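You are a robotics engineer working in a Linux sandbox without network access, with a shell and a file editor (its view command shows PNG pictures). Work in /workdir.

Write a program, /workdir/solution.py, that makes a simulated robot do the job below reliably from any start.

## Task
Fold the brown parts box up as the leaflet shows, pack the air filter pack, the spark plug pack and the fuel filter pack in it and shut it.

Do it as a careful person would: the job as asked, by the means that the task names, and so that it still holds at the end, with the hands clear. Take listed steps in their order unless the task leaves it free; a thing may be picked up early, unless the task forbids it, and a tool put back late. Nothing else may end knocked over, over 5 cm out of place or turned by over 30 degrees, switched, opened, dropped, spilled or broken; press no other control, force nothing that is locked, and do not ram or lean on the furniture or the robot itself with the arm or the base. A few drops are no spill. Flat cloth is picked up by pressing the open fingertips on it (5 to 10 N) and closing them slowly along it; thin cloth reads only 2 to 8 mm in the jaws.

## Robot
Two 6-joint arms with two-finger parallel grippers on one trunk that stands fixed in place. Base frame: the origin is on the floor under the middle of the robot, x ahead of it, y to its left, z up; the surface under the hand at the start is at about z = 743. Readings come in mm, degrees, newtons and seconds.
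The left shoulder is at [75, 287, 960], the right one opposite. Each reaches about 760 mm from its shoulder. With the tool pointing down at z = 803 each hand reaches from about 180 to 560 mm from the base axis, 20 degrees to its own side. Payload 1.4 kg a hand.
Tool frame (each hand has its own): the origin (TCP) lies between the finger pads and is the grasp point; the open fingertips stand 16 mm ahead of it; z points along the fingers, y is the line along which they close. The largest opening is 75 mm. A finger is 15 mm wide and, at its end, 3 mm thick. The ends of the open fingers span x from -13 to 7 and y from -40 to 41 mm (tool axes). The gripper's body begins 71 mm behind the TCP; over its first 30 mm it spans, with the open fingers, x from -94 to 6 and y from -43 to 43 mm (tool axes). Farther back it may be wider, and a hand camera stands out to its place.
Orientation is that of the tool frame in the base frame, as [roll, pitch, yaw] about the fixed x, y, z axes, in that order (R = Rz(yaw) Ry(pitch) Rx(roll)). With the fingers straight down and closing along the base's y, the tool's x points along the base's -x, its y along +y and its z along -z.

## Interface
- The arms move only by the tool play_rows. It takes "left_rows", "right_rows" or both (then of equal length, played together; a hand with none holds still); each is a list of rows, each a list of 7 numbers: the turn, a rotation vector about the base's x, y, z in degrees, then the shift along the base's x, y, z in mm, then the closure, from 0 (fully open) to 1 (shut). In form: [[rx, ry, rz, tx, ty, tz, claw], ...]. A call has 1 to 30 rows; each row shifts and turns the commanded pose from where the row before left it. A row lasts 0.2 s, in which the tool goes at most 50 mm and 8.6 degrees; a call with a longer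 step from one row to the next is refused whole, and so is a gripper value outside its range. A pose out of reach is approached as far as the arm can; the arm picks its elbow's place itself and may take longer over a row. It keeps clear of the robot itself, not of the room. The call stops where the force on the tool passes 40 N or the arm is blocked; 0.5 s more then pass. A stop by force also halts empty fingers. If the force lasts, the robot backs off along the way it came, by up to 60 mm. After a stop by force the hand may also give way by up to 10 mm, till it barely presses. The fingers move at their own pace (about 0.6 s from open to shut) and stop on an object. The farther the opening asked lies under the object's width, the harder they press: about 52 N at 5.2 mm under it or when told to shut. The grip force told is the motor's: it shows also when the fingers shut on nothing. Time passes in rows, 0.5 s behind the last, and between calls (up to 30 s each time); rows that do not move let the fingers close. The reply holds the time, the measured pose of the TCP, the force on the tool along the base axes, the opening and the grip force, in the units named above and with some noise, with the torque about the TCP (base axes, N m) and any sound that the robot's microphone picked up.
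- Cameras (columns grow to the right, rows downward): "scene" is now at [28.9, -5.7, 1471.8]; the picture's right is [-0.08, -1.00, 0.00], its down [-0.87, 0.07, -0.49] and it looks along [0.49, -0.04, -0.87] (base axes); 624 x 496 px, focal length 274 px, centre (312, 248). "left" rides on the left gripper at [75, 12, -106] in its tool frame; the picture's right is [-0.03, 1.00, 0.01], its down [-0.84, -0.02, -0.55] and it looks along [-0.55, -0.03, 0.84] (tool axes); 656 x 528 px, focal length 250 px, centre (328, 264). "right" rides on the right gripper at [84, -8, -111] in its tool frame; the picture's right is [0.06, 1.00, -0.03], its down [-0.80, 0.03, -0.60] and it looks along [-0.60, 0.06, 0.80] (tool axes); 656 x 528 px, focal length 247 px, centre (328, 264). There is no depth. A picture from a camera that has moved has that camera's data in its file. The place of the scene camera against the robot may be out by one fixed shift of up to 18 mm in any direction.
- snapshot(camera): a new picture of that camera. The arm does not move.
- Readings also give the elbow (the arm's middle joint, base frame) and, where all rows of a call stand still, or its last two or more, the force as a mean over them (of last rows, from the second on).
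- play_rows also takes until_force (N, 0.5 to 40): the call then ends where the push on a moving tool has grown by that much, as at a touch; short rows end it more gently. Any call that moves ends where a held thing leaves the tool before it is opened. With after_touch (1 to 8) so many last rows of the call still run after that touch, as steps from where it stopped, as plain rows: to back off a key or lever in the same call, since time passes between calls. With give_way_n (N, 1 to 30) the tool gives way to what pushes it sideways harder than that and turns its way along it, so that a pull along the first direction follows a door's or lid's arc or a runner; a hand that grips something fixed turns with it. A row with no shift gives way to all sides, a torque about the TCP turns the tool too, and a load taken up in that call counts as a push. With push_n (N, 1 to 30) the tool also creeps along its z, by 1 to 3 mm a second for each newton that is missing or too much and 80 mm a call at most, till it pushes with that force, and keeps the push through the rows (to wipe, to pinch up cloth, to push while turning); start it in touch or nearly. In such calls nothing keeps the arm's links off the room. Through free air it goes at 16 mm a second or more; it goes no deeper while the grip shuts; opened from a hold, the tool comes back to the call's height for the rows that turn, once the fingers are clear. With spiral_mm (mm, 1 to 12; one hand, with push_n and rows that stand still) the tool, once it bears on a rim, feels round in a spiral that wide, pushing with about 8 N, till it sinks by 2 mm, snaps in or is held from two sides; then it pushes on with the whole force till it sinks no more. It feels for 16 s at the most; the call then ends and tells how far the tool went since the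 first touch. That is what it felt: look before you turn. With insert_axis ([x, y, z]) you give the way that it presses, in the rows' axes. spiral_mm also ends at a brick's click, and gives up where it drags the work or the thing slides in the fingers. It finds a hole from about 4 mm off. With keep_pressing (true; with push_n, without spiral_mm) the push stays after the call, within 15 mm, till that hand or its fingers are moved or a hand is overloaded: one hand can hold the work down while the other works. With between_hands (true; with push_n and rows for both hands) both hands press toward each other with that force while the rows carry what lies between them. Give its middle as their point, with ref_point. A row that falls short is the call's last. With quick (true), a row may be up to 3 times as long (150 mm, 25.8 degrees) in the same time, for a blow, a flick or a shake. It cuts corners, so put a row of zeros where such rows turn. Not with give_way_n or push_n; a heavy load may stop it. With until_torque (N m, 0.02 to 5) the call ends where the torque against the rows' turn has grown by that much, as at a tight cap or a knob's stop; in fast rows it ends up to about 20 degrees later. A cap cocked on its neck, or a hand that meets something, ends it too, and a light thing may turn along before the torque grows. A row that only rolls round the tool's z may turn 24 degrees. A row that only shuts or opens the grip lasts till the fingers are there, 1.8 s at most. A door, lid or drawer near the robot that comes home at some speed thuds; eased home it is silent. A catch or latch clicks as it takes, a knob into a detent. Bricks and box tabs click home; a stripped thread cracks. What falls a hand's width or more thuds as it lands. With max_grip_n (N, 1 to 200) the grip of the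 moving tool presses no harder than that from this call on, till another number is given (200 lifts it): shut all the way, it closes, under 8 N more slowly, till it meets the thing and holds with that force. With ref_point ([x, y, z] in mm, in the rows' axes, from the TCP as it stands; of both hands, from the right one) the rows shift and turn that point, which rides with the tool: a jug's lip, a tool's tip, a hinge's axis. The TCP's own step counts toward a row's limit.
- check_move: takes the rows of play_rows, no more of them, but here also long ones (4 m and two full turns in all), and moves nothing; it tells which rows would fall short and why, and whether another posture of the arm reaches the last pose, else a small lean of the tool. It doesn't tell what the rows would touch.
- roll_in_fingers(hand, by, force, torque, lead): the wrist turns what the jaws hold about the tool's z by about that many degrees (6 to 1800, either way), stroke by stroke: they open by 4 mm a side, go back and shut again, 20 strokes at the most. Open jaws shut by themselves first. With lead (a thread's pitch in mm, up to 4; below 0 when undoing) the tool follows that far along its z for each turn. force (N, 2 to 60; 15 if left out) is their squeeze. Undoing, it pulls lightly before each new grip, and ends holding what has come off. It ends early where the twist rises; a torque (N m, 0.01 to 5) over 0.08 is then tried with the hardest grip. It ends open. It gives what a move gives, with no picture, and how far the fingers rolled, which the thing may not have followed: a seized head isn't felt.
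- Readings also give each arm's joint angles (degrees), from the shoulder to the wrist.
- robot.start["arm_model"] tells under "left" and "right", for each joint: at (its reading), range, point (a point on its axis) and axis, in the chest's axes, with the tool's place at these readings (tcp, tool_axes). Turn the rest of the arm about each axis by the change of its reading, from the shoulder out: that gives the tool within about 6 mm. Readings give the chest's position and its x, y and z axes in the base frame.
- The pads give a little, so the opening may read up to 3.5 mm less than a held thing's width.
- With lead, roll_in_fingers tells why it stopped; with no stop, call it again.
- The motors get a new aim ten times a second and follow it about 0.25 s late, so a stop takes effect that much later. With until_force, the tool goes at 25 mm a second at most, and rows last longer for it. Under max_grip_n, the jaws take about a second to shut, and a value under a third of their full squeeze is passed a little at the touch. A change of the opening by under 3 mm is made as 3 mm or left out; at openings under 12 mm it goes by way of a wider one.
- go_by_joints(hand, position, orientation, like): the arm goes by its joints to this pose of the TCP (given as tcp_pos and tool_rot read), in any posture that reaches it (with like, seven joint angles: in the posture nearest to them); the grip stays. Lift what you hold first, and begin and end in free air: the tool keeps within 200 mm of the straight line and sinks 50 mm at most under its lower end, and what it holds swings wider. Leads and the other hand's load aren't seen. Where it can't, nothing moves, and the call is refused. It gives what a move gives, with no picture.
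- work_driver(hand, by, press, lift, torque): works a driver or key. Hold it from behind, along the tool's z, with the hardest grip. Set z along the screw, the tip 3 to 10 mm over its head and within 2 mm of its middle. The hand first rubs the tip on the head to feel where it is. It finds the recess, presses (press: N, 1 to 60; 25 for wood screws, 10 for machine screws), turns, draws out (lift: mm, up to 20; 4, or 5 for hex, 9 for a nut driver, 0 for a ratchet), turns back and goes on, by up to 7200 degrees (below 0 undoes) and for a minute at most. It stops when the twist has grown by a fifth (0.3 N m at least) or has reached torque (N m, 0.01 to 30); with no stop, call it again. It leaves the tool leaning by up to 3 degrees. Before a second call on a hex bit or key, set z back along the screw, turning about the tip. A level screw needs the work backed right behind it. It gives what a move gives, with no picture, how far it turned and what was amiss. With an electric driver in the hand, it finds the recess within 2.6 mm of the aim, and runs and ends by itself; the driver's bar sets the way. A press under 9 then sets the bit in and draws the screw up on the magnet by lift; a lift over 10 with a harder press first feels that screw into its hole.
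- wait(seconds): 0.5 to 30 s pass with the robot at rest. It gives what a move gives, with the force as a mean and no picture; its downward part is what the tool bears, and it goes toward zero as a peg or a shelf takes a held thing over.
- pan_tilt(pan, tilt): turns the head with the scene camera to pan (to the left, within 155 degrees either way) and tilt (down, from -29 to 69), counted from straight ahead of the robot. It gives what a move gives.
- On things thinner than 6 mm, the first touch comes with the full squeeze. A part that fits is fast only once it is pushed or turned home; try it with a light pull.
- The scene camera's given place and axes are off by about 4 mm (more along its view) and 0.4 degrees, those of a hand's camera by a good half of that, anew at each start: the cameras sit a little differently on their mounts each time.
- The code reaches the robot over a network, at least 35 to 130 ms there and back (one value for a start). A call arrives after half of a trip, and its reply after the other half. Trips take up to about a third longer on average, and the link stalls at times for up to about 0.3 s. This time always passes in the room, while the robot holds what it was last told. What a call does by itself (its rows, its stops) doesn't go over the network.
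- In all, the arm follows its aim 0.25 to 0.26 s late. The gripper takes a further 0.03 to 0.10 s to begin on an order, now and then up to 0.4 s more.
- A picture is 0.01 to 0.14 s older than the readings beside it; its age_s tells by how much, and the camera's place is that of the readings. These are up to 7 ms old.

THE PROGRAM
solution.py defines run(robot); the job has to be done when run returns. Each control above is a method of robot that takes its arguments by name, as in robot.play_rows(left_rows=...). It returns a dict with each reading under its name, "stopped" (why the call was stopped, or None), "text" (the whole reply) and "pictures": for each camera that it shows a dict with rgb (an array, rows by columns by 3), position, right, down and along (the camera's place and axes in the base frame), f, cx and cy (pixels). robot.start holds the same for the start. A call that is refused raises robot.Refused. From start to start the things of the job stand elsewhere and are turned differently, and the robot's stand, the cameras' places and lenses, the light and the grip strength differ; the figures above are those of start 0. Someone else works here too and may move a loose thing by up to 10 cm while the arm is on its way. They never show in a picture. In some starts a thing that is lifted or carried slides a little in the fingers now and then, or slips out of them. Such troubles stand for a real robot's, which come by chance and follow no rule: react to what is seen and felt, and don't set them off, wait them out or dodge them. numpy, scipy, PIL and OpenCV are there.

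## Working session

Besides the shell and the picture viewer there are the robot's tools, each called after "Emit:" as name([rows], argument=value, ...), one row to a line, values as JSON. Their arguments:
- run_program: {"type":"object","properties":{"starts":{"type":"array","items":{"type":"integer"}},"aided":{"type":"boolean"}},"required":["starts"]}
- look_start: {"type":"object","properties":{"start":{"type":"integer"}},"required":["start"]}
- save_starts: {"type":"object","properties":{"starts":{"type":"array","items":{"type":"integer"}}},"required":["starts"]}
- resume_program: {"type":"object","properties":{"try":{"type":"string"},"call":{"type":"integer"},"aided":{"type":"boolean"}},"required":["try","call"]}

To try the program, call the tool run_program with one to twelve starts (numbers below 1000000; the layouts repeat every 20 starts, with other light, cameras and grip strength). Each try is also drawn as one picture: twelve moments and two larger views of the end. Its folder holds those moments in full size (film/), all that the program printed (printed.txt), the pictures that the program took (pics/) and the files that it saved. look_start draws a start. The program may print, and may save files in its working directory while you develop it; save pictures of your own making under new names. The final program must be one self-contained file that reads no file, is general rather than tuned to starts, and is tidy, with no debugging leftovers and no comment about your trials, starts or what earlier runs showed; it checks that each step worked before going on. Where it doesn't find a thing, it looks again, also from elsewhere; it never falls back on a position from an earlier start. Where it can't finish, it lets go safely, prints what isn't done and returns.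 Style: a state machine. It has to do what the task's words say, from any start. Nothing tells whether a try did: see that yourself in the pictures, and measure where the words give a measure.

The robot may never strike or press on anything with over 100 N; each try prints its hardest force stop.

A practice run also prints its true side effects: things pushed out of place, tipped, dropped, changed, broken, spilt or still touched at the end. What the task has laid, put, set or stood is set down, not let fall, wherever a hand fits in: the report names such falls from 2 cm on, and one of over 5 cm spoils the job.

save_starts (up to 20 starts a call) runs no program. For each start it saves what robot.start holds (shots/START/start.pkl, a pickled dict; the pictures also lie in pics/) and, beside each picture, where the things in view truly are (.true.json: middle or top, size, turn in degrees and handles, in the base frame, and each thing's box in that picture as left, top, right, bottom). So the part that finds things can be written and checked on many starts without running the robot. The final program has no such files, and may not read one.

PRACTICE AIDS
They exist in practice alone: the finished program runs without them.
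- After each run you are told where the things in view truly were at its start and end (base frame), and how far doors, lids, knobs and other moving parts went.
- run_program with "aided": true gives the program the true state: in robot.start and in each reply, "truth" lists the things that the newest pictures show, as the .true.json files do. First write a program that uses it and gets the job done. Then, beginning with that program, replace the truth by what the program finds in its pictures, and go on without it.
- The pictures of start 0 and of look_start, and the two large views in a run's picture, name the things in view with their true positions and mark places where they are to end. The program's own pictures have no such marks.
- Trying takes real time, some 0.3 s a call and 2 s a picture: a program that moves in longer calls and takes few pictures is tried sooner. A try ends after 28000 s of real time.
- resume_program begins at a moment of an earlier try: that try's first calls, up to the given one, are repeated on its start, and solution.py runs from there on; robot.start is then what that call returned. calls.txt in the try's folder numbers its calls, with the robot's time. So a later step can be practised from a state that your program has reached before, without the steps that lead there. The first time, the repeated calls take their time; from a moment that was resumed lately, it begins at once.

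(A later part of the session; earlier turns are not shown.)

```bash
cd /workdir && cat > tmp/mont109.py <<'E'
import glob,os
from PIL import Image, ImageDraw
ds=sorted(glob.glob('runs/109_*'))
W,H=380,250
im=Image.new('RGB',(W*4,H*5))
for i,d in enumerate(ds):
    ps=sorted(glob.glob(d+'/pics/*_scene.png'))
    for k,p in enumerate(ps[-2:]):
        a=Image.open(p).convert('RGB').crop((150,120,480,337)).resize((W,H),Image.LANCZOS)
        ImageDraw.Draw(a).text((4,4),d[-3:]+' '+os.path.basename(p),fill=(255,255,0))
        im.paste(a,(((i%2)*2+k)*W,(i//2)*H))
im.save('tmp/mont109.png')
E
python3 tmp/mont109.py; grep -n '#' solution.py | head -80; grep -n 'print(' solution.py; grep -n -i 'start [0-9]\|trial\|debug\|open(\|truth' solution.py | head
```

```text
106:# ---- The box as a chain of flat panels (mm; x across, y toward the lid, z up, origin mid-floor) ----
159:# ---- Arms ----
162:TIP = np.array([4.0, 0.0, 16.0])     # end of the shut fingers, tool frame
167:TRUNK = (152.0, 410.0, 922.0)        # the robot's body reaches this far ahead, sideways and up
208:        self.exact = exact               # if not, what lies out of reach on the way there is left out
209:        self.also = None                 # a second point and its force
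220:        self.base_offset = np.zeros(6)   # true joint angles less their readings, over all postures
221:        self.offset = np.zeros(6)        # and in the present one
222:        self.mount = np.zeros(6)         # the camera's shift and turn on its bracket
224:        self.swing = 0.0                 # way the first joint last turned, for its play
310:        self.carrying = False            # a card that gives way between the jaws is not a lost load
415:# ---- Pictures ----
429:        self.fix = np.zeros(6)           # the scene camera's error
519:TONES = np.array([[1 / 3, 1.5, 0], [1 / 3, -1.5, 0.7], [1 / 3, 0, -0.7]], np.float32)      # lightness, redness, yellowness
520:BENCH_OVER_CARD = np.array([0.15, 0.4, 0.45], np.float32)     # the bench is lighter than the card, most so in blue
521:USUAL_TINT = np.array([-0.7, 0.25, 0.45], np.float32)         # and less red
613:    # The inner edge of the front wall's top is a step too, but the bench begins only a wall's thickness beyond it.
756:OFFSET_SIGMA = np.array([0.7, 0.7, 0.9, 2.5, 2.5, 2.5])       # joint offsets of a start
757:WANDER_SIGMA = np.array([0.1, 0.1, 0.1, 0.25, 0.25, 0.25])    # and their change with posture
840:# ---- Packs and bench ----
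969:# ---- The workplace ----
972:SAFE = 120.0         # fingertip height over the card at which the hands travel
974:DRAG_FLEX = 3.0      # how far a dragged fingertip trails its readings
1045:        self.flip = np.eye(3)            # mirrors the tool where the box frame is a mirrored one
1082:    # Moving about
1173:    # Looking
1299:    # Sliding the card
1364:# ---- Folding ----
1367:PIN = 27.0           # force with which a finger pins the card
1368:PRIED = 10.0         # angle from which a fingertip fits under a panel
1369:LIFTED = 17.0        # angle from which a finger fits under the lid
1371:LAID = 5.0           # angle at which the back wall rests after it has been laid down again
1780:# ---- Packing ----
1783:CARRY = 85.0         # height of a carried pack's underside
1784:CLEAR = 26.0         # height over a grasp at which the fingers are clear of the pack
1785:DRAW = 75.0          # how far a pack is drawn over the bench to bring it into reach
1786:FINGER_ROOM = 13.5   # between two packs in the tray
1811:        self.slots = {}                  # where across the tray each pack is to lie
1812:        self.load = None                 # the hand that holds a pack, and the pose in which it took it
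1813:        self.decoys = []                 # places where something only had a pack's colour
1814:        self.balked = Counter()          # grasps with which a hand has not got down to a pack
2036:# ---- The job, as a state machine ----
2232:    # Trouble
2241:                print(f"While letting go: {trouble}")
2272:            print("Not done:", ", ".join(list(STATES.values())[list(STATES).index(state):]) + ".")
2280:            print(f"Trouble in {STATES[state]}: {trouble}")
2284:    print("The box is folded, packed and shut.")
213:    """One arm: its readings, its commanded pose and the calibration that links them to the truth."""
```

View /workdir/tmp/mont109.png

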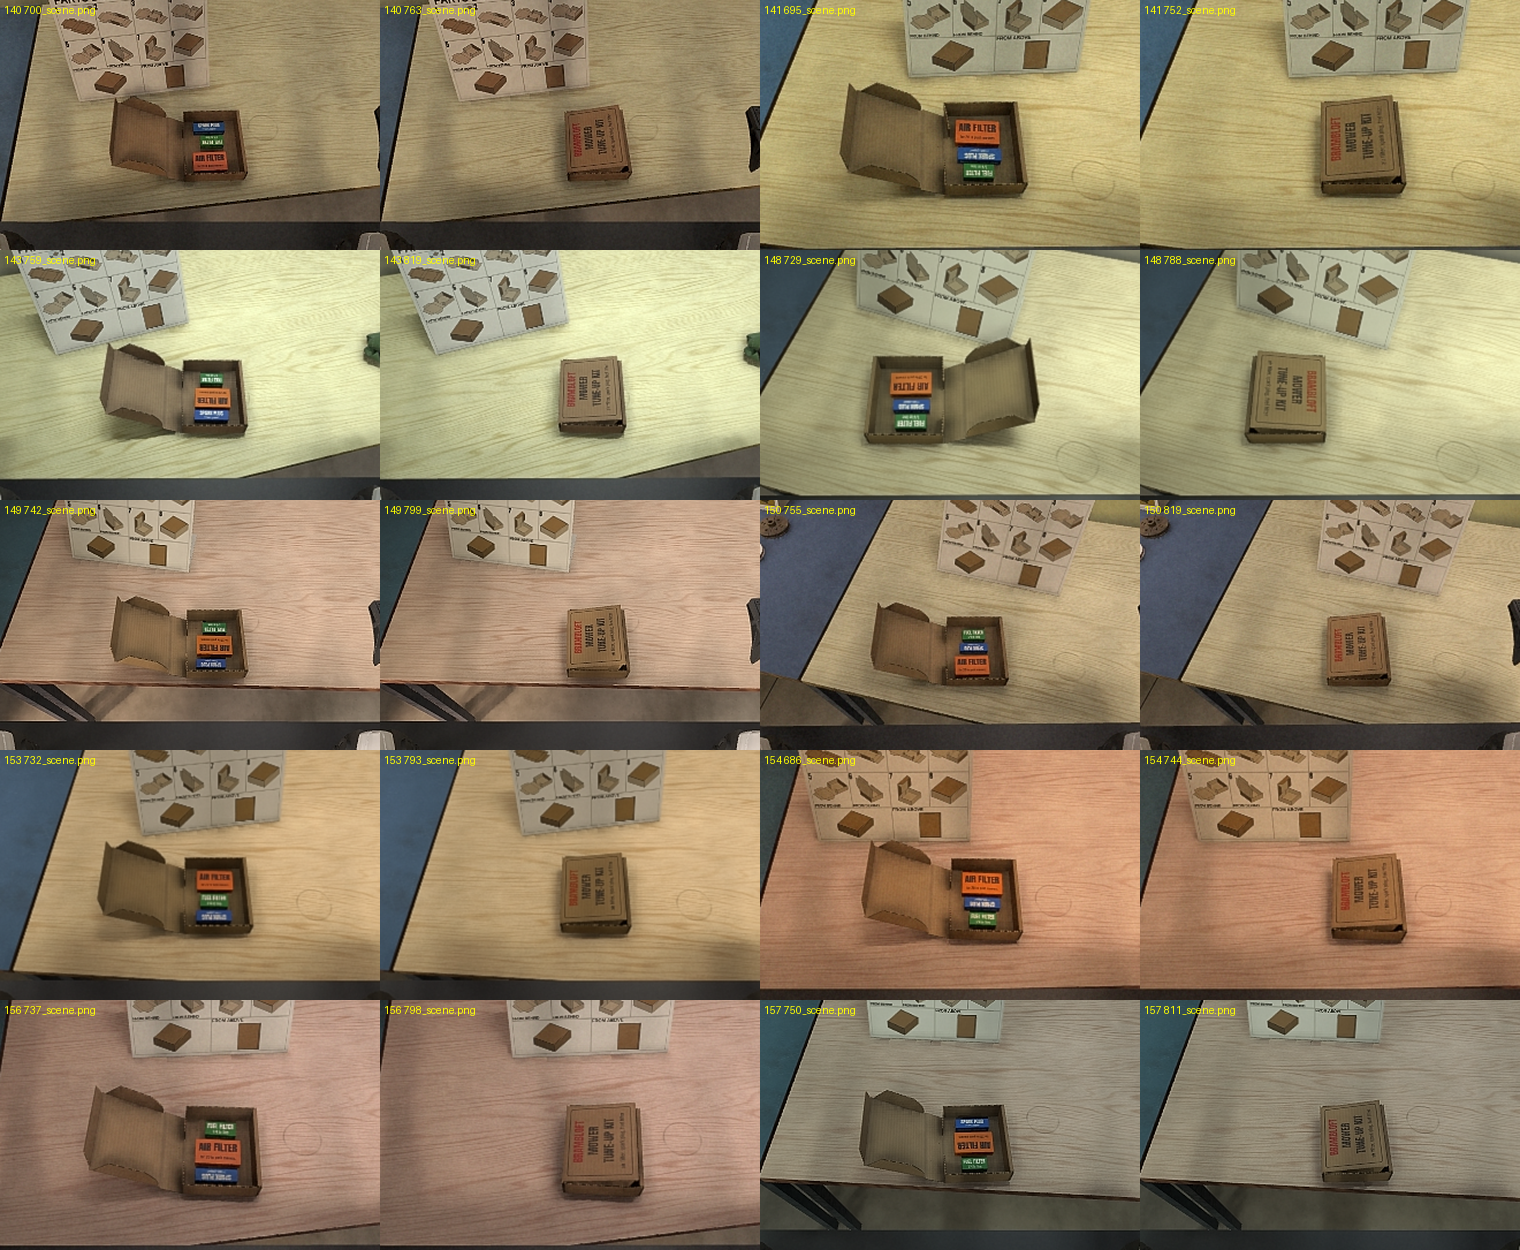

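Emit:
run_program(starts=[142,144,145,146,147,151,152,155,158,159])

```text
start 142: the program ran to its end; ended at 1296 s after 808 calls; force stops 0; side effects: none; picture: runs/110_start142/film.png
truly, at the start (base frame, mm): brown parts box middle [278.0, 39.0, 735.0], turned 13.0 degrees; air filter pack middle [335.0, 443.0, 745.0], turned -150.0 degrees; brown parts box inside top [278.0, 41.0, 737.0], turned 13.0 degrees; spark plug pack middle [331.0, -286.0, 746.0], turned 20.0 degrees; fuel filter pack middle [225.0, -218.0, 746.0], turned 167.0 degrees; brown parts box back wall middle [255.0, 145.0, 735.0], turned to -0.0 degrees (shut 90.0, open 0.0); brown parts box right back ear middle [375.0, 171.0, 735.0], turned to 0.0 degrees (shut 90.0, open 0.0); brown parts box right side middle [399.0, 66.0, 735.0], turned to 0.0 degrees (shut 90.0, open 0.0); brown parts box lid middle [232.0, 245.0, 735.0], turned to 0.0 degrees (shut 90.0, open 0.0); brown parts box right lid wing middle [342.0, 273.0, 735.0], turned to 0.0 degrees (shut 90.0, open 0.0); brown parts box left side middle [158.0, 12.0, 735.0], turned to 0.0 degrees (shut 90.0, open 0.0); brown parts box front wall middle [302.0, -66.0, 735.0], turned to -0.0 degrees (shut 90.0, open 0.0); brown parts box wall top middle [308.0, -96.0, 735.0], turned to -0.0 degrees (shut 90.0, open 0.0); brown parts box right front ear middle [422.0, -39.0, 735.0], turned to -0.0 degrees (shut 90.0, open 0.0); brown parts box inner wall middle [315.0, -124.0, 735.0], turned to -0.0 degrees (shut 90.0, open 0.0); brown parts box left front ear middle [182.0, -92.0, 735.0], turned to -0.0 degrees (shut 90.0, open 0.0)
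truly, at the end (base frame, mm): brown parts box wall top middle [374.0, -86.0, 789.0], turned to 85.3 degrees (shut 90.0, open 0.0); brown parts box front wall middle [374.0, -89.0, 762.0], turned to 89.5 degrees (shut 90.0, open 0.0); brown parts box back wall middle [380.0, 75.0, 762.0], turned to 87.8 degrees (shut 90.0, open 0.0); brown parts box inner wall middle [374.0, -82.0, 763.0], turned to 93.9 degrees (shut 90.0, open 0.0); green shorts middle [359.0, -784.0, 761.0], its own corners (two of the hem, then the upper outer ends) [[402.0, -822.0, 735.0], [399.0, -696.0, 735.0], [401.0, -755.0, 746.0], [449.0, -786.0, 735.0]], the middle of its top edge [385.0, -644.0, 767.0], 24% lying open
truly, parts that move: brown parts box back wall turns from 90 (shut) to 0 (open) degrees: -0 at the start, -4.8 to 90.5 on the way, 87.8 at the end; brown parts box right back ear turns from 90 (shut) to 0 (open) degrees: 0 at the start, -17.2 to 159.7 on the way, 89.4 at the end; brown parts box right side turns from 90 (shut) to 0 (open) degrees: 0 at the start, 0 to 142.7 on the way, 89.6 at the end; brown parts box lid turns from 90 (shut) to 0 (open) degrees: 0 at the start, -1.5 to 93.9 on the way, 93.9 at the end; brown parts box right lid wing turns from 90 (shut) to 0 (open) degrees: 0 at the start, 0 to 172 on the way, 92.4 at the end; brown parts box left side turns from 90 (shut) to 0 (open) degrees: 0 at the start, 0 to 142.5 on the way, 89.6 at the end; brown parts box front wall turns from 90 (shut) to 0 (open) degrees: -0 at the start, -0.1 to 90.5 on the way, 89.5 at the end; brown parts box wall top turns from 90 (shut) to 0 (open) degrees: -0 at the start, -0.1 to 97.1 on the way, 85.3 at the end
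Trouble in folding the ears in: the ear bear- has stuck at 48 degrees
Trouble in packing: the spark plug pack is not between the fingers
The box is folded, packed and shut.

start 144: the program ran to its end; ended at 1170 s after 713 calls; force stops 0; side effects: none; picture: runs/110_start144/film.png
truly, at the start (base frame, mm): brown parts box middle [421.0, -79.0, 742.0], turned 13.0 degrees; air filter pack middle [380.0, -391.0, 752.0], turned -23.0 degrees; brown parts box inside top [420.0, -77.0, 743.0], turned 13.0 degrees; spark plug pack middle [639.0, -272.0, 753.0], turned -82.0 degrees; fuel filter pack middle [442.0, 336.0, 752.0], turned -56.0 degrees; brown parts box left back ear middle [277.0, 0.0, 742.0], turned to 0.0 degrees (shut 90.0, open 0.0); brown parts box left lid wing middle [264.0, 106.0, 742.0], turned to 0.0 degrees (shut 90.0, open 0.0); brown parts box inner wall middle [457.0, -242.0, 742.0], turned to -0.0 degrees (shut 90.0, open 0.0); brown parts box left front ear middle [324.0, -210.0, 742.0], turned to -0.0 degrees (shut 90.0, open 0.0); brown parts box wall top middle [451.0, -213.0, 742.0], turned to -0.0 degrees (shut 90.0, open 0.0); brown parts box front wall middle [444.0, -184.0, 742.0], turned to -0.0 degrees (shut 90.0, open 0.0); brown parts box back wall middle [397.0, 27.0, 742.0], turned to -0.0 degrees (shut 90.0, open 0.0); brown parts box lid middle [375.0, 128.0, 742.0], turned to 0.0 degrees (shut 90.0, open 0.0); brown parts box left side middle [301.0, -105.0, 742.0], turned to 0.0 degrees (shut 90.0, open 0.0); brown parts box lid flap middle [353.0, 224.0, 742.0], turned to 0.0 degrees (shut 90.0, open 0.0); brown parts box right front ear middle [564.0, -157.0, 742.0], turned to -0.0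 degrees (shut 90.0, open 0.0)
truly, at the end (base frame, mm): brown parts box wall top middle [399.0, -175.0, 795.0], turned to 85.9 degrees (shut 90.0, open 0.0); brown parts box front wall middle [399.0, -178.0, 769.0], turned to 89.5 degrees (shut 90.0, open 0.0); brown parts box inner wall middle [399.0, -171.0, 769.0], turned to 93.3 degrees (shut 90.0, open 0.0); brown parts box lid flap middle [399.0, -167.0, 770.0], turned to 86.6 degrees (shut 90.0, open 0.0); brown parts box left side middle [301.0, -98.0, 769.0], turned to 89.4 degrees (shut 90.0, open 0.0); brown parts box left lid wing middle [307.0, -94.0, 773.0], turned to 93.5 degrees (shut 90.0, open 0.0); brown parts box lid middle [398.0, -90.0, 794.0], turned to 93.2 degrees (shut 90.0, open 0.0); brown parts box right lid wing middle [489.0, -91.0, 773.0], turned to 91.4 degrees (shut 90.0, open 0.0); brown parts box right side middle [494.0, -95.0, 769.0], turned to 89.4 degrees (shut 90.0, open 0.0)
truly, parts that move: brown parts box left back ear turns from 90 (shut) to 0 (open) degrees: 0 at the start, -21.6 to 166.6 on the way, 89.6 at the end; brown parts box left lid wing turns from 90 (shut) to 0 (open) degrees: 0 at the start, 0 to 172 on the way, 93.5 at the end; brown parts box inner wall turns from 90 (shut) to 0 (open) degrees: -0 at the start, -0 to 108.5 on the way, 93.3 at the end; brown parts box left front ear turns from 90 (shut) to 0 (open) degrees: -0 at the start, -21.7 to 159.4 on the way, 89.6 at the end; brown parts box wall top turns from 90 (shut) to 0 (open) degrees: -0 at the start, -0.3 to 91.4 on the way, 85.9 at the end; brown parts box front wall turns from 90 (shut) to 0 (open) degrees: -0 at the start, -0.1 to 90.5 on the way, 89.5 at the end; brown parts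 box back wall turns from 90 (shut) to 0 (open) degrees: -0 at the start, -0.1 to 90.5 on the way, 87.7 at the end; brown parts box lid turns from 90 (shut) to 0 (open) degrees: 0 at the start, -2.3 to 93.2 on the way, 93.2 at the end
The box is folded, packed and shut.

start 145: the program ran to its end; ended at 1169 s after 748 calls; force stops 0; side effects: none; picture: runs/110_start145/film.png
truly, at the start (base frame, mm): brown parts box middle [405.0, 15.0, 746.0], turned -28.0 degrees; air filter pack middle [426.0, 408.0, 756.0], turned 70.0 degrees; brown parts box inside top [406.0, 17.0, 748.0], turned -28.0 degrees; spark plug pack middle [509.0, -288.0, 757.0], turned -94.0 degrees; fuel filter pack middle [264.0, -199.0, 758.0], turned 104.0 degrees; brown parts box inner wall middle [328.0, -133.0, 746.0], turned to -0.0 degrees (shut 90.0, open 0.0); brown parts box left side middle [296.0, 73.0, 746.0], turned to 0.0 degrees (shut 90.0, open 0.0); brown parts box wall top middle [341.0, -107.0, 746.0], turned to -0.0 degrees (shut 90.0, open 0.0); brown parts box front wall middle [355.0, -81.0, 746.0], turned to -0.0 degrees (shut 90.0, open 0.0); brown parts box left back ear middle [346.0, 168.0, 746.0], turned to 0.0 degrees (shut 90.0, open 0.0); brown parts box left front ear middle [246.0, -23.0, 746.0], turned to -0.0 degrees (shut 90.0, open 0.0); brown parts box back wall middle [455.0, 111.0, 746.0], turned to -0.0 degrees (shut 90.0, open 0.0); brown parts box right front ear middle [464.0, -137.0, 746.0], turned to -0.0 degrees (shut 90.0, open 0.0); brown parts box left lid wing middle [405.0, 258.0, 746.0], turned to 0.0 degrees (shut 90.0, open 0.0); brown parts box lid middle [503.0, 203.0, 746.0], turned to 0.0 degrees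 (shut 90.0, open 0.0); brown parts box right side middle [514.0, -42.0, 746.0], turned to 0.0 degrees (shut 90.0, open 0.0)
truly, at the end (base frame, mm): brown parts box wall top middle [392.0, -169.0, 800.0], turned to 86.3 degrees (shut 90.0, open 0.0); brown parts box front wall middle [392.0, -172.0, 773.0], turned to 89.5 degrees (shut 90.0, open 0.0); brown parts box inner wall middle [392.0, -165.0, 774.0], turned to 92.9 degrees (shut 90.0, open 0.0); brown parts box left side middle [298.0, -88.0, 773.0], turned to 89.6 degrees (shut 90.0, open 0.0); brown parts box left lid wing middle [303.0, -84.0, 776.0], turned to 92.4 degrees (shut 90.0, open 0.0); brown parts box lid middle [395.0, -83.0, 796.0], turned to 94.1 degrees (shut 90.0, open 0.0); green shorts middle [462.0, -713.0, 772.0], its own corners (two of the hem, then the upper outer ends) [[507.0, -750.0, 746.0], [497.0, -623.0, 746.0], [501.0, -683.0, 758.0], [551.0, -711.0, 746.0]], the middle of its top edge [481.0, -572.0, 778.0], 24% lying open; brown parts box right lid wing middle [486.0, -88.0, 776.0], turned to 92.1 degrees (shut 90.0, open 0.0); brown parts box right side middle [491.0, -93.0, 773.0], turned to 89.6 degrees (shut 90.0, open 0.0)
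truly, parts that move: brown parts box inner wall turns from 90 (shut) to 0 (open) degrees: -0 at the start, -0 to 109.2 on the way, 92.9 at the end; brown parts box left side turns from 90 (shut) to 0 (open) degrees: 0 at the start, 0 to 144.1 on the way, 89.6 at the end; brown parts box wall top turns from 90 (shut) to 0 (open) degrees: -0 at the start, -0.8 to 90.2 on the way, 86.3 at the end; brown parts box front wall turns from 90 (shut) to 0 (open) degrees: -0 at the start, -0.1 to 90.5 on the way, 89.5 at the end; brown parts box left back ear turns from 90 (shut) to 0 (open) degrees: 0 at the start, -21.2 to 161.6 on the way, 90.1 at the end; brown parts box left front ear turns from 90 (shut) to 0 (open) degrees: -0 at the start, -21.2 to 161.5 on the way, 89.6 at the end; brown parts box back wall turns from 90 (shut) to 0 (open) degrees: -0 at the start, -0.1 to 90.5 on the way, 88.1 at the end; brown parts box right front ear turns from 90 (shut) to 0 (open) degrees: -0 at the start, -28.4 to 159.1 on the way, 89.6 at the end
The box is folded, packed and shut.

start 146: the program ran to its end; ended at 1324 s after 892 calls; force stops 0; side effects: none; picture: runs/110_start146/film.png
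truly, at the start (base frame, mm): brown parts box middle [304.0, 97.0, 742.0], turned 20.0 degrees; air filter pack middle [562.0, -67.0, 751.0], turned 31.0 degrees; brown parts box inside top [303.0, 99.0, 743.0], turned 20.0 degrees; spark plug pack middle [396.0, -152.0, 752.0], turned 156.0 degrees; fuel filter pack middle [63.0, 497.0, 753.0], turned -66.0 degrees; brown parts box left front ear middle [226.0, -47.0, 742.0], turned to -0.0 degrees (shut 90.0, open 0.0); brown parts box front wall middle [341.0, -5.0, 742.0], turned to -0.0 degrees (shut 90.0, open 0.0); brown parts box back wall middle [266.0, 199.0, 742.0], turned to -0.0 degrees (shut 90.0, open 0.0); brown parts box lid middle [230.0, 295.0, 742.0], turned to 0.0 degrees (shut 90.0, open 0.0); brown parts box wall top middle [352.0, -33.0, 742.0], turned to -0.0 degrees (shut 90.0, open 0.0); brown parts box right lid wing middle [335.0, 337.0, 742.0], turned to 0.0 degrees (shut 90.0, open 0.0); brown parts box right back ear middle [382.0, 241.0, 742.0], turned to 0.0 degrees (shut 90.0, open 0.0); brown parts box inner wall middle [362.0, -60.0, 742.0], turned to -0.0 degrees (shut 90.0, open 0.0); brown parts box left side middle [188.0, 54.0, 742.0], turned to 0.0 degrees (shut 90.0, open 0.0); brown parts box lid flap middle [196.0, 387.0, 742.0], turned to 0.0 degrees (shut 90.0, open 0.0); brown parts box left lid wing middle [124.0, 259.0, 742.0], turned to 0.0 degrees (shut 90.0, open 0.0)
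truly, at the end (base frame, mm): leaflet middle [546.0, 425.0, 873.0], turned -45.0 degrees; brown parts box wall top middle [405.0, -161.0, 795.0], turned to 86.4 degrees (shut 90.0, open 0.0); brown parts box front wall middle [405.0, -164.0, 768.0], turned to 89.5 degrees (shut 90.0, open 0.0); brown parts box inner wall middle [404.0, -157.0, 769.0], turned to 92.8 degrees (shut 90.0, open 0.0); brown parts box lid flap middle [404.0, -152.0, 769.0], turned to 86.4 degrees (shut 90.0, open 0.0); brown parts box left side middle [306.0, -85.0, 768.0], turned to 89.5 degrees (shut 90.0, open 0.0); brown parts box left lid wing middle [312.0, -80.0, 773.0], turned to 93.5 degrees (shut 90.0, open 0.0); brown parts box lid middle [402.0, -75.0, 793.0], turned to 93.4 degrees (shut 90.0, open 0.0)
truly, parts that move: brown parts box left front ear turns from 90 (shut) to 0 (open) degrees: -0 at the start, -21.3 to 158.7 on the way, 89.6 at the end; brown parts box front wall turns from 90 (shut) to 0 (open) degrees: -0 at the start, -0.1 to 90.5 on the way, 89.5 at the end; brown parts box back wall turns from 90 (shut) to 0 (open) degrees: -0 at the start, -0.5 to 90.5 on the way, 87.7 at the end; brown parts box lid turns from 90 (shut) to 0 (open) degrees: 0 at the start, -2.7 to 93.4 on the way, 93.4 at the end; brown parts box wall top turns from 90 (shut) to 0 (open) degrees: -0 at the start, -0.1 to 97.2 on the way, 86.4 at the end; brown parts box right lid wing turns from 90 (shut) to 0 (open) degrees: 0 at the start, 0 to 172 on the way, 92.2 at the end; brown parts box right back ear turns from 90 (shut) to 0 (open) degrees: 0 at the start, -23.8 to 163 on the way, 89.4 at the end; brown parts box inner wall turns from 90 (shut) to 0 (open) degrees: -0 at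 the start, -0 to 108.3 on the way, 92.8 at the end
The box is folded, packed and shut.

start 147: the program ran to its end; ended at 1343 s after 889 calls; force stops 0; side effects: none; picture: runs/110_start147/film.png
truly, at the start (base frame, mm): brown parts box middle [307.0, 6.0, 748.0], turned 5.0 degrees; air filter pack middle [408.0, 338.0, 758.0], turned 141.0 degrees; brown parts box inside top [307.0, 7.0, 749.0], turned 5.0 degrees; spark plug pack middle [227.0, -332.0, 758.0], turned -26.0 degrees; fuel filter pack middle [366.0, -322.0, 758.0], turned 13.0 degrees; brown parts box back wall middle [298.0, 113.0, 748.0], turned to -0.0 degrees (shut 90.0, open 0.0); brown parts box left side middle [185.0, -6.0, 748.0], turned to 0.0 degrees (shut 90.0, open 0.0); brown parts box left back ear middle [175.0, 102.0, 748.0], turned to 0.0 degrees (shut 90.0, open 0.0); brown parts box inner wall middle [323.0, -161.0, 748.0], turned to -0.0 degrees (shut 90.0, open 0.0); brown parts box wall top middle [320.0, -132.0, 748.0], turned to -0.0 degrees (shut 90.0, open 0.0); brown parts box front wall middle [317.0, -102.0, 748.0], turned to -0.0 degrees (shut 90.0, open 0.0); brown parts box lid middle [288.0, 216.0, 748.0], turned to 0.0 degrees (shut 90.0, open 0.0); brown parts box right side middle [430.0, 17.0, 748.0], turned to 0.0 degrees (shut 90.0, open 0.0); brown parts box right back ear middle [420.0, 124.0, 748.0], turned to 0.0 degrees (shut 90.0, open 0.0); brown parts box left front ear middle [195.0, -113.0, 748.0], turned to -0.0 degrees (shut 90.0, open 0.0); brown parts box left lid wing middle [176.0, 209.0, 748.0], turned to 0.0 degrees (shut 90.0, open 0.0)
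truly, at the end (base frame, mm): brown parts box wall top middle [387.0, -163.0, 801.0], turned to 87.5 degrees (shut 90.0, open 0.0); brown parts box front wall middle [387.0, -166.0, 774.0], turned to 89.5 degrees (shut 90.0, open 0.0); brown parts box inner wall middle [387.0, -159.0, 775.0], turned to 91.8 degrees (shut 90.0, open 0.0); brown parts box left side middle [292.0, -83.0, 774.0], turned to 89.7 degrees (shut 90.0, open 0.0); brown parts box left lid wing middle [298.0, -78.0, 777.0], turned to 93.6 degrees (shut 90.0, open 0.0); brown parts box lid middle [389.0, -77.0, 797.0], turned to 94.7 degrees (shut 90.0, open 0.0)
truly, parts that move: brown parts box back wall turns from 90 (shut) to 0 (open) degrees: -0 at the start, -0.2 to 90.5 on the way, 87.8 at the end; brown parts box left side turns from 90 (shut) to 0 (open) degrees: 0 at the start, 0 to 143.4 on the way, 89.7 at the end; brown parts box left back ear turns from 90 (shut) to 0 (open) degrees: 0 at the start, -19.2 to 164.4 on the way, 89.6 at the end; brown parts box inner wall turns from 90 (shut) to 0 (open) degrees: -0 at the start, -0 to 109.3 on the way, 91.8 at the end; brown parts box wall top turns from 90 (shut) to 0 (open) degrees: -0 at the start, -1.7 to 97.2 on the way, 87.5 at the end; brown parts box front wall turns from 90 (shut) to 0 (open) degrees: -0 at the start, -0.1 to 90.5 on the way, 89.5 at the end; brown parts box lid turns from 90 (shut) to 0 (open) degrees: 0 at the start, -2.6 to 94.7 on the way, 94.7 at the end; brown parts box right side turns from 90 (shut) to 0 (open) degrees: 0 at the start, 0 to 153.9 on the way, 89.9 at the end
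Trouble in making room: the spark plug pack is not between the fingers
The box is folded, packed and shut.

start 151: the program ran to its end; ended at 1248 s after 811 calls; force stops 0; side effects: none; picture: runs/110_start151/film.png
truly, at the start (base frame, mm): brown parts box middle [351.0, -48.0, 742.0], turned -15.0 degrees; air filter pack middle [449.0, -318.0, 752.0], turned -47.0 degrees; brown parts box inside top [352.0, -46.0, 743.0], turned -15.0 degrees; spark plug pack middle [287.0, -309.0, 752.0], turned 77.0 degrees; fuel filter pack middle [343.0, 340.0, 752.0], turned 141.0 degrees; brown parts box left back ear middle [260.0, 87.0, 742.0], turned to 0.0 degrees (shut 90.0, open 0.0); brown parts box left side middle [232.0, -17.0, 742.0], turned to 0.0 degrees (shut 90.0, open 0.0); brown parts box back wall middle [379.0, 57.0, 742.0], turned to -0.0 degrees (shut 90.0, open 0.0); brown parts box left lid wing middle [297.0, 188.0, 742.0], turned to 0.0 degrees (shut 90.0, open 0.0); brown parts box left front ear middle [205.0, -121.0, 742.0], turned to -0.0 degrees (shut 90.0, open 0.0); brown parts box lid middle [405.0, 156.0, 742.0], turned to 0.0 degrees (shut 90.0, open 0.0); brown parts box wall top middle [316.0, -182.0, 742.0], turned to -0.0 degrees (shut 90.0, open 0.0); brown parts box inner wall middle [309.0, -210.0, 742.0], turned to -0.0 degrees (shut 90.0, open 0.0); brown parts box front wall middle [324.0, -153.0, 742.0], turned to -0.0 degrees (shut 90.0, open 0.0); brown parts box right back ear middle [498.0, 25.0, 742.0], turned to 0.0 degrees (shut 90.0, open 0.0); brown parts box right side middle [470.0, -79.0, 742.0], turned to 0.0 degrees (shut 90.0, open 0.0)
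truly, at the end (base frame, mm): brown parts box wall top middle [399.0, -176.0, 795.0], turned to 86.7 degrees (shut 90.0, open 0.0); brown parts box front wall middle [399.0, -179.0, 768.0], turned to 89.5 degrees (shut 90.0, open 0.0); brown parts box inner wall middle [399.0, -172.0, 769.0], turned to 92.5 degrees (shut 90.0, open 0.0); brown parts box left side middle [302.0, -98.0, 768.0], turned to 89.7 degrees (shut 90.0, open 0.0); brown parts box left lid wing middle [308.0, -93.0, 771.0], turned to 93.5 degrees (shut 90.0, open 0.0); brown parts box lid middle [399.0, -90.0, 791.0], turned to 94.7 degrees (shut 90.0, open 0.0); brown parts box right lid wing middle [490.0, -92.0, 771.0], turned to 92.1 degrees (shut 90.0, open 0.0); brown parts box right side middle [495.0, -97.0, 768.0], turned to 89.7 degrees (shut 90.0, open 0.0); green shorts middle [402.0, -785.0, 767.0], its own corners (two of the hem, then the upper outer ends) [[445.0, -824.0, 742.0], [442.0, -697.0, 741.0], [443.0, -756.0, 753.0], [491.0, -787.0, 742.0]], the middle of its top edge [429.0, -645.0, 774.0], 24% lying open
truly, parts that move: brown parts box left back ear turns from 90 (shut) to 0 (open) degrees: 0 at the start, -22.5 to 161.4 on the way, 89.6 at the end; brown parts box left side turns from 90 (shut) to 0 (open) degrees: 0 at the start, 0 to 144.6 on the way, 89.7 at the end; brown parts box back wall turns from 90 (shut) to 0 (open) degrees: -0 at the start, -0.1 to 90.5 on the way, 87.8 at the end; brown parts box left lid wing turns from 90 (shut) to 0 (open) degrees: 0 at the start, 0 to 172 on the way, 93.5 at the end; brown parts box left front ear turns from 90 (shut) to 0 (open) degrees: -0 at the start, -22.5 to 160.7 on the way, 89.6 at the end; brown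 parts box lid turns from 90 (shut) to 0 (open) degrees: 0 at the start, 0 to 94.7 on the way, 94.7 at the end; brown parts box wall top turns from 90 (shut) to 0 (open) degrees: -0 at the start, -1.8 to 97.1 on the way, 86.7 at the end; brown parts box inner wall turns from 90 (shut) to 0 (open) degrees: -0 at the start, -0 to 108.8 on the way, 92.5 at the end
Trouble in making room: the spark plug pack has slipped out of the fingers
Trouble in pressing the lid home: the lid does not stay down
Trouble in pressing the lid home: the lid does not stay down
The box is folded, packed and shut.

start 152: the program ran to its end; ended at 1127 s after 723 calls; force stops 0; side effects: none; picture: runs/110_start152/film.png
truly, at the start (base frame, mm): brown parts box middle [380.0, -8.0, 751.0], turned 16.0 degrees; air filter pack middle [324.0, -358.0, 761.0], turned 1.0 degrees; brown parts box inside top [379.0, -6.0, 753.0], turned 16.0 degrees; spark plug pack middle [443.0, -247.0, 762.0], turned -145.0 degrees; fuel filter pack middle [264.0, 397.0, 762.0], turned -62.0 degrees; brown parts box left front ear middle [291.0, -145.0, 751.0], turned to -0.0 degrees (shut 90.0, open 0.0); brown parts box inner wall middle [426.0, -169.0, 751.0], turned to -0.0 degrees (shut 90.0, open 0.0); brown parts box wall top middle [418.0, -140.0, 751.0], turned to -0.0 degrees (shut 90.0, open 0.0); brown parts box front wall middle [410.0, -112.0, 751.0], turned to -0.0 degrees (shut 90.0, open 0.0); brown parts box left back ear middle [232.0, 62.0, 751.0], turned to 0.0 degrees (shut 90.0, open 0.0); brown parts box left side middle [261.0, -41.0, 751.0], turned to 0.0 degrees (shut 90.0, open 0.0); brown parts box left lid wing middle [213.0, 168.0, 751.0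], turned to 0.0 degrees (shut 90.0, open 0.0); brown parts box back wall middle [350.0, 97.0, 751.0], turned to -0.0 degrees (shut 90.0, open 0.0); brown parts box lid middle [322.0, 196.0, 751.0], turned to 0.0 degrees (shut 90.0, open 0.0); brown parts box right front ear middle [528.0, -77.0, 751.0], turned to -0.0 degrees (shut 90.0, open 0.0); brown parts box lid flap middle [294.0, 290.0, 751.0], turned to 0.0 degrees (shut 90.0, open 0.0)
truly, at the end (base frame, mm): brown parts box wall top middle [401.0, -161.0, 805.0], turned to 86.3 degrees (shut 90.0, open 0.0); brown parts box front wall middle [402.0, -164.0, 778.0], turned to 89.5 degrees (shut 90.0, open 0.0); brown parts box inner wall middle [401.0, -157.0, 779.0], turned to 92.9 degrees (shut 90.0, open 0.0); brown parts box left side middle [304.0, -83.0, 778.0], turned to 89.6 degrees (shut 90.0, open 0.0); brown parts box left lid wing middle [309.0, -79.0, 781.0], turned to 89.9 degrees (shut 90.0, open 0.0); brown parts box lid middle [401.0, -75.0, 802.0], turned to 94.1 degrees (shut 90.0, open 0.0)
truly, parts that move: brown parts box left front ear turns from 90 (shut) to 0 (open) degrees: -0 at the start, -11.4 to 157.8 on the way, 89.6 at the end; brown parts box inner wall turns from 90 (shut) to 0 (open) degrees: -0 at the start, -0 to 108.5 on the way, 92.9 at the end; brown parts box wall top turns from 90 (shut) to 0 (open) degrees: -0 at the start, -0.1 to 97.1 on the way, 86.3 at the end; brown parts box front wall turns from 90 (shut) to 0 (open) degrees: -0 at the start, -1.1 to 90.9 on the way, 89.5 at the end; brown parts box left back ear turns from 90 (shut) to 0 (open) degrees: 0 at the start, -11.3 to 165.4 on the way, 89.6 at the end; brown parts box left side turns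 from 90 (shut) to 0 (open) degrees: 0 at the start, 0 to 140.2 on the way, 89.6 at the end; brown parts box left lid wing turns from 90 (shut) to 0 (open) degrees: 0 at the start, 0 to 172 on the way, 89.9 at the end; brown parts box back wall turns from 90 (shut) to 0 (open) degrees: -0 at the start, -0.9 to 90.5 on the way, 87.7 at the end
The box is folded, packed and shut.

start 155: the program ran to its end; ended at 1182 s after 767 calls; force stops 0; side effects: none; picture: runs/110_start155/film.png
truly, at the start (base frame, mm): brown parts box middle [437.0, 137.0, 741.0], turned -156.0 degrees; air filter pack middle [510.0, -293.0, 751.0], turned -103.0 degrees; brown parts box inside top [438.0, 135.0, 742.0], turned -156.0 degrees; spark plug pack middle [555.0, 339.0, 751.0], turned 97.0 degrees; fuel filter pack middle [357.0, -278.0, 751.0], turned 117.0 degrees; brown parts box right back ear middle [368.0, -11.0, 741.0], turned to 0.0 degrees (shut 90.0, open 0.0); brown parts box right lid wing middle [421.0, -105.0, 741.0], turned to 0.0 degrees (shut 90.0, open 0.0); brown parts box right side middle [325.0, 87.0, 741.0], turned to 0.0 degrees (shut 90.0, open 0.0); brown parts box right front ear middle [281.0, 186.0, 741.0], turned to -0.0 degrees (shut 90.0, open 0.0); brown parts box back wall middle [481.0, 38.0, 741.0], turned to -0.0 degrees (shut 90.0, open 0.0); brown parts box lid middle [523.0, -56.0, 741.0], turned to 0.0 degrees (shut 90.0, open 0.0); brown parts box front wall middle [393.0, 236.0, 741.0], turned to -0.0 degrees (shut 90.0, open 0.0); brown parts box wall top middle [381.0, 263.0, 741.0], turned to -0.0 degrees (shut 90.0, open 0.0); brown parts box inner wall middle [370.0, 290.0, 741.0], turned to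 -0.0 degrees (shut 90.0, open 0.0); brown parts box lid flap middle [562.0, -146.0, 741.0], turned to 0.0 degrees (shut 90.0, open 0.0); brown parts box left front ear middle [506.0, 285.0, 741.0], turned to -0.0 degrees (shut 90.0, open 0.0)
truly, at the end (base frame, mm): brown parts box middle [415.0, 102.0, 741.0], turned -179.0 degrees; brown parts box right front ear middle [347.0, 179.0, 767.0], turned to 89.6 degrees (shut 90.0, open 0.0); brown parts box wall top middle [414.0, 180.0, 794.0], turned to 86.5 degrees (shut 90.0, open 0.0); brown parts box front wall middle [414.0, 183.0, 767.0], turned to 89.5 degrees (shut 90.0, open 0.0); brown parts box inner wall middle [414.0, 176.0, 768.0], turned to 92.7 degrees (shut 90.0, open 0.0); brown parts box lid flap middle [414.0, 172.0, 769.0], turned to 86.4 degrees (shut 90.0, open 0.0); brown parts box right side middle [318.0, 101.0, 767.0], turned to 89.5 degrees (shut 90.0, open 0.0); brown parts box right lid wing middle [324.0, 97.0, 772.0], turned to 94.2 degrees (shut 90.0, open 0.0); brown parts box lid middle [415.0, 95.0, 792.0], turned to 93.4 degrees (shut 90.0, open 0.0); brown parts box left side middle [511.0, 102.0, 767.0], turned to 89.5 degrees (shut 90.0, open 0.0)
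truly, parts that move: brown parts box right back ear turns from 90 (shut) to 0 (open) degrees: 0 at the start, -19.9 to 162.3 on the way, 89.5 at the end; brown parts box right lid wing turns from 90 (shut) to 0 (open) degrees: 0 at the start, 0 to 172 on the way, 94.2 at the end; brown parts box right side turns from 90 (shut) to 0 (open) degrees: 0 at the start, 0 to 143.6 on the way, 89.5 at the end; brown parts box right front ear turns from 90 (shut) to 0 (open) degrees: -0 at the start, -19.9 to 160.1 on the way, 89.6 at the end; brown parts box back wall turns from 90 (shut) to 0 (open) degrees: -0 at the start, -1.2 to 90.5 on the way, 87.7 at the end; brown parts box lid turns from 90 (shut) to 0 (open) degrees: 0 at the start, -2.6 to 93.4 on the way, 93.4 at the end; brown parts box front wall turns from 90 (shut) to 0 (open) degrees: -0 at the start, -0.1 to 90.7 on the way, 89.5 at the end; brown parts box wall top turns from 90 (shut) to 0 (open) degrees: -0 at the start, -0 to 97.2 on the way, 86.5 at the end
The box is folded, packed and shut.

start 158: the program ran to its end; ended at 1195 s after 784 calls; force stops 1, the hardest at 40 N; side effects: none; picture: runs/110_start158/film.png
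truly, at the start (base frame, mm): brown parts box middle [504.0, 94.0, 750.0], turned 141.0 degrees; air filter pack middle [493.0, -242.0, 760.0], turned -1.0 degrees; brown parts box inside top [503.0, 92.0, 751.0], turned 141.0 degrees; spark plug pack middle [369.0, 368.0, 760.0], turned 145.0 degrees; fuel filter pack middle [285.0, -296.0, 760.0], turned 102.0 degrees; brown parts box lid flap middle [308.0, -146.0, 750.0], turned to 0.0 degrees (shut 90.0, open 0.0); brown parts box right side middle [408.0, 172.0, 750.0], turned to 0.0 degrees (shut 90.0, open 0.0); brown parts box right back ear middle [340.0, 88.0, 750.0], turned to 0.0 degrees (shut 90.0, open 0.0); brown parts box lid middle [370.0, -70.0, 750.0], turned to 0.0 degrees (shut 90.0, open 0.0); brown parts box right lid wing middle [281.0, -2.0, 750.0], turned to 0.0 degrees (shut 90.0, open 0.0); brown parts box right front ear middle [476.0, 255.0, 750.0], turned to -0.0 degrees (shut 90.0, open 0.0); brown parts box left lid wing middle [456.0, -144.0, 750.0], turned to 0.0 degrees (shut 90.0, open 0.0); brown parts box back wall middle [435.0, 10.0, 750.0], turned to -0.0 degrees (shut 90.0, open 0.0); brown parts box front wall middle [572.0, 178.0, 750.0], turned to -0.0 degrees (shut 90.0, open 0.0); brown parts box left back ear middle [531.0, -67.0, 750.0], turned to 0.0 degrees (shut 90.0, open 0.0); brown parts box wall top middle [591.0, 201.0, 750.0], turned to -0.0 degrees (shut 90.0, open 0.0)
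truly, at the end (base frame, mm): brown parts box middle [413.0, 98.0, 750.0], turned 174.0 degrees; brown parts box wall top middle [421.0, 177.0, 803.0], turned to 86.3 degrees (shut 90.0, open 0.0); brown parts box front wall middle [421.0, 180.0, 777.0], turned to 89.5 degrees (shut 90.0, open 0.0); brown parts box inner wall middle [420.0, 173.0, 777.0], turned to 92.9 degrees (shut 90.0, open 0.0); brown parts box lid flap middle [420.0, 168.0, 775.0], turned to 85.4 degrees (shut 90.0, open 0.0); brown parts box right side middle [316.0, 109.0, 777.0], turned to 89.7 degrees (shut 90.0, open 0.0); brown parts box right lid wing middle [321.0, 104.0, 780.0], turned to 90.7 degrees (shut 90.0, open 0.0); brown parts box lid middle [412.0, 91.0, 800.0], turned to 94.4 degrees (shut 90.0, open 0.0); brown parts box right back ear middle [337.0, 28.0, 777.0], turned to 89.5 degrees (shut 90.0, open 0.0)
truly, parts that move: brown parts box lid flap turns from 90 (shut) to 0 (open) degrees: 0 at the start, -7.5 to 122.7 on the way, 85.4 at the end; brown parts box right side turns from 90 (shut) to 0 (open) degrees: 0 at the start, 0 to 144 on the way, 89.7 at the end; brown parts box right back ear turns from 90 (shut) to 0 (open) degrees: 0 at the start, -21.1 to 162.5 on the way, 89.5 at the end; brown parts box lid turns from 90 (shut) to 0 (open) degrees: 0 at the start, -2.7 to 94.4 on the way, 94.4 at the end; brown parts box right lid wing turns from 90 (shut) to 0 (open) degrees: 0 at the start, 0 to 172 on the way, 90.7 at the end; brown parts box right front ear turns from 90 (shut) to 0 (open) degrees: -0 at the start, -21.1 to 159.2 on the way, 89.6 at the end; brown parts box left lid wing turns from 90 (shut) to 0 (open) degrees: 0 at the start, 0 to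 172 on the way, 88.8 at the end; brown parts box back wall turns from 90 (shut) to 0 (open) degrees: -0 at the start, -0.7 to 90.5 on the way, 87.7 at the end
The box is folded, packed and shut.

start 159: the program ran to its end; ended at 1221 s after 794 calls; force stops 0; side effects: none; picture: runs/110_start159/film.png
truly, at the start (base frame, mm): brown parts box middle [452.0, -132.0, 732.0], turned -39.0 degrees; air filter pack middle [517.0, 266.0, 741.0], turned -61.0 degrees; brown parts box inside top [453.0, -131.0, 733.0], turned -39.0 degrees; spark plug pack middle [562.0, -315.0, 743.0], turned 72.0 degrees; fuel filter pack middle [436.0, -462.0, 743.0], turned -67.0 degrees; brown parts box left side middle [356.0, -54.0, 732.0], turned to 0.0 degrees (shut 90.0, open 0.0); brown parts box left back ear middle [424.0, 29.0, 732.0], turned to 0.0 degrees (shut 90.0, open 0.0); brown parts box left front ear middle [289.0, -138.0, 732.0], turned to -0.0 degrees (shut 90.0, open 0.0); brown parts box left lid wing middle [499.0, 106.0, 732.0], turned to 0.0 degrees (shut 90.0, open 0.0); brown parts box back wall middle [520.0, -48.0, 732.0], turned to -0.0 degrees (shut 90.0, open 0.0); brown parts box front wall middle [384.0, -216.0, 732.0], turned to -0.0 degrees (shut 90.0, open 0.0); brown parts box wall top middle [365.0, -239.0, 732.0], turned to -0.0 degrees (shut 90.0, open 0.0); brown parts box inner wall middle [346.0, -262.0, 732.0], turned to -0.0 degrees (shut 90.0, open 0.0); brown parts box lid middle [585.0, 32.0, 732.0], turned to 0.0 degrees (shut 90.0, open 0.0); brown parts box right front ear middle [480.0, -293.0, 732.0], turned to -0.0 degrees (shut 90.0, open 0.0); brown parts box right side middle [548.0,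 -209.0, 732.0], turned to 0.0 degrees (shut 90.0, open 0.0)
truly, at the end (base frame, mm): brown parts box wall top middle [394.0, -175.0, 785.0], turned to 85.8 degrees (shut 90.0, open 0.0); brown parts box front wall middle [394.0, -179.0, 758.0], turned to 89.5 degrees (shut 90.0, open 0.0); brown parts box inner wall middle [395.0, -172.0, 759.0], turned to 93.4 degrees (shut 90.0, open 0.0); brown parts box lid flap middle [396.0, -167.0, 761.0], turned to 86.8 degrees (shut 90.0, open 0.0); brown parts box left side middle [312.0, -82.0, 758.0], turned to 89.4 degrees (shut 90.0, open 0.0); brown parts box left lid wing middle [317.0, -79.0, 763.0], turned to 91.1 degrees (shut 90.0, open 0.0); brown parts box lid middle [408.0, -91.0, 784.0], turned to 93.0 degrees (shut 90.0, open 0.0); brown parts box right lid wing middle [497.0, -109.0, 763.0], turned to 93.9 degrees (shut 90.0, open 0.0); brown parts box right side middle [503.0, -114.0, 758.0], turned to 89.4 degrees (shut 90.0, open 0.0)
truly, parts that move: brown parts box left side turns from 90 (shut) to 0 (open) degrees: 0 at the start, 0 to 145.2 on the way, 89.4 at the end; brown parts box left back ear turns from 90 (shut) to 0 (open) degrees: 0 at the start, -24.1 to 165.3 on the way, 89.5 at the end; brown parts box left front ear turns from 90 (shut) to 0 (open) degrees: -0 at the start, -24.1 to 160.3 on the way, 89.6 at the end; brown parts box left lid wing turns from 90 (shut) to 0 (open) degrees: 0 at the start, 0 to 172 on the way, 91.1 at the end; brown parts box back wall turns from 90 (shut) to 0 (open) degrees: -0 at the start, -0.8 to 90.5 on the way, 87.7 at the end; brown parts box front wall turns from 90 (shut) to 0 (open) degrees: -0 at the start, -0.1 to 90.5 on the way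, 89.5 at the end; brown parts box wall top turns from 90 (shut) to 0 (open) degrees: -0 at the start, -0.1 to 97.3 on the way, 85.8 at the end; brown parts box inner wall turns from 90 (shut) to 0 (open) degrees: -0 at the start, -0 to 109.6 on the way, 93.4 at the end
The box is folded, packed and shut.
```

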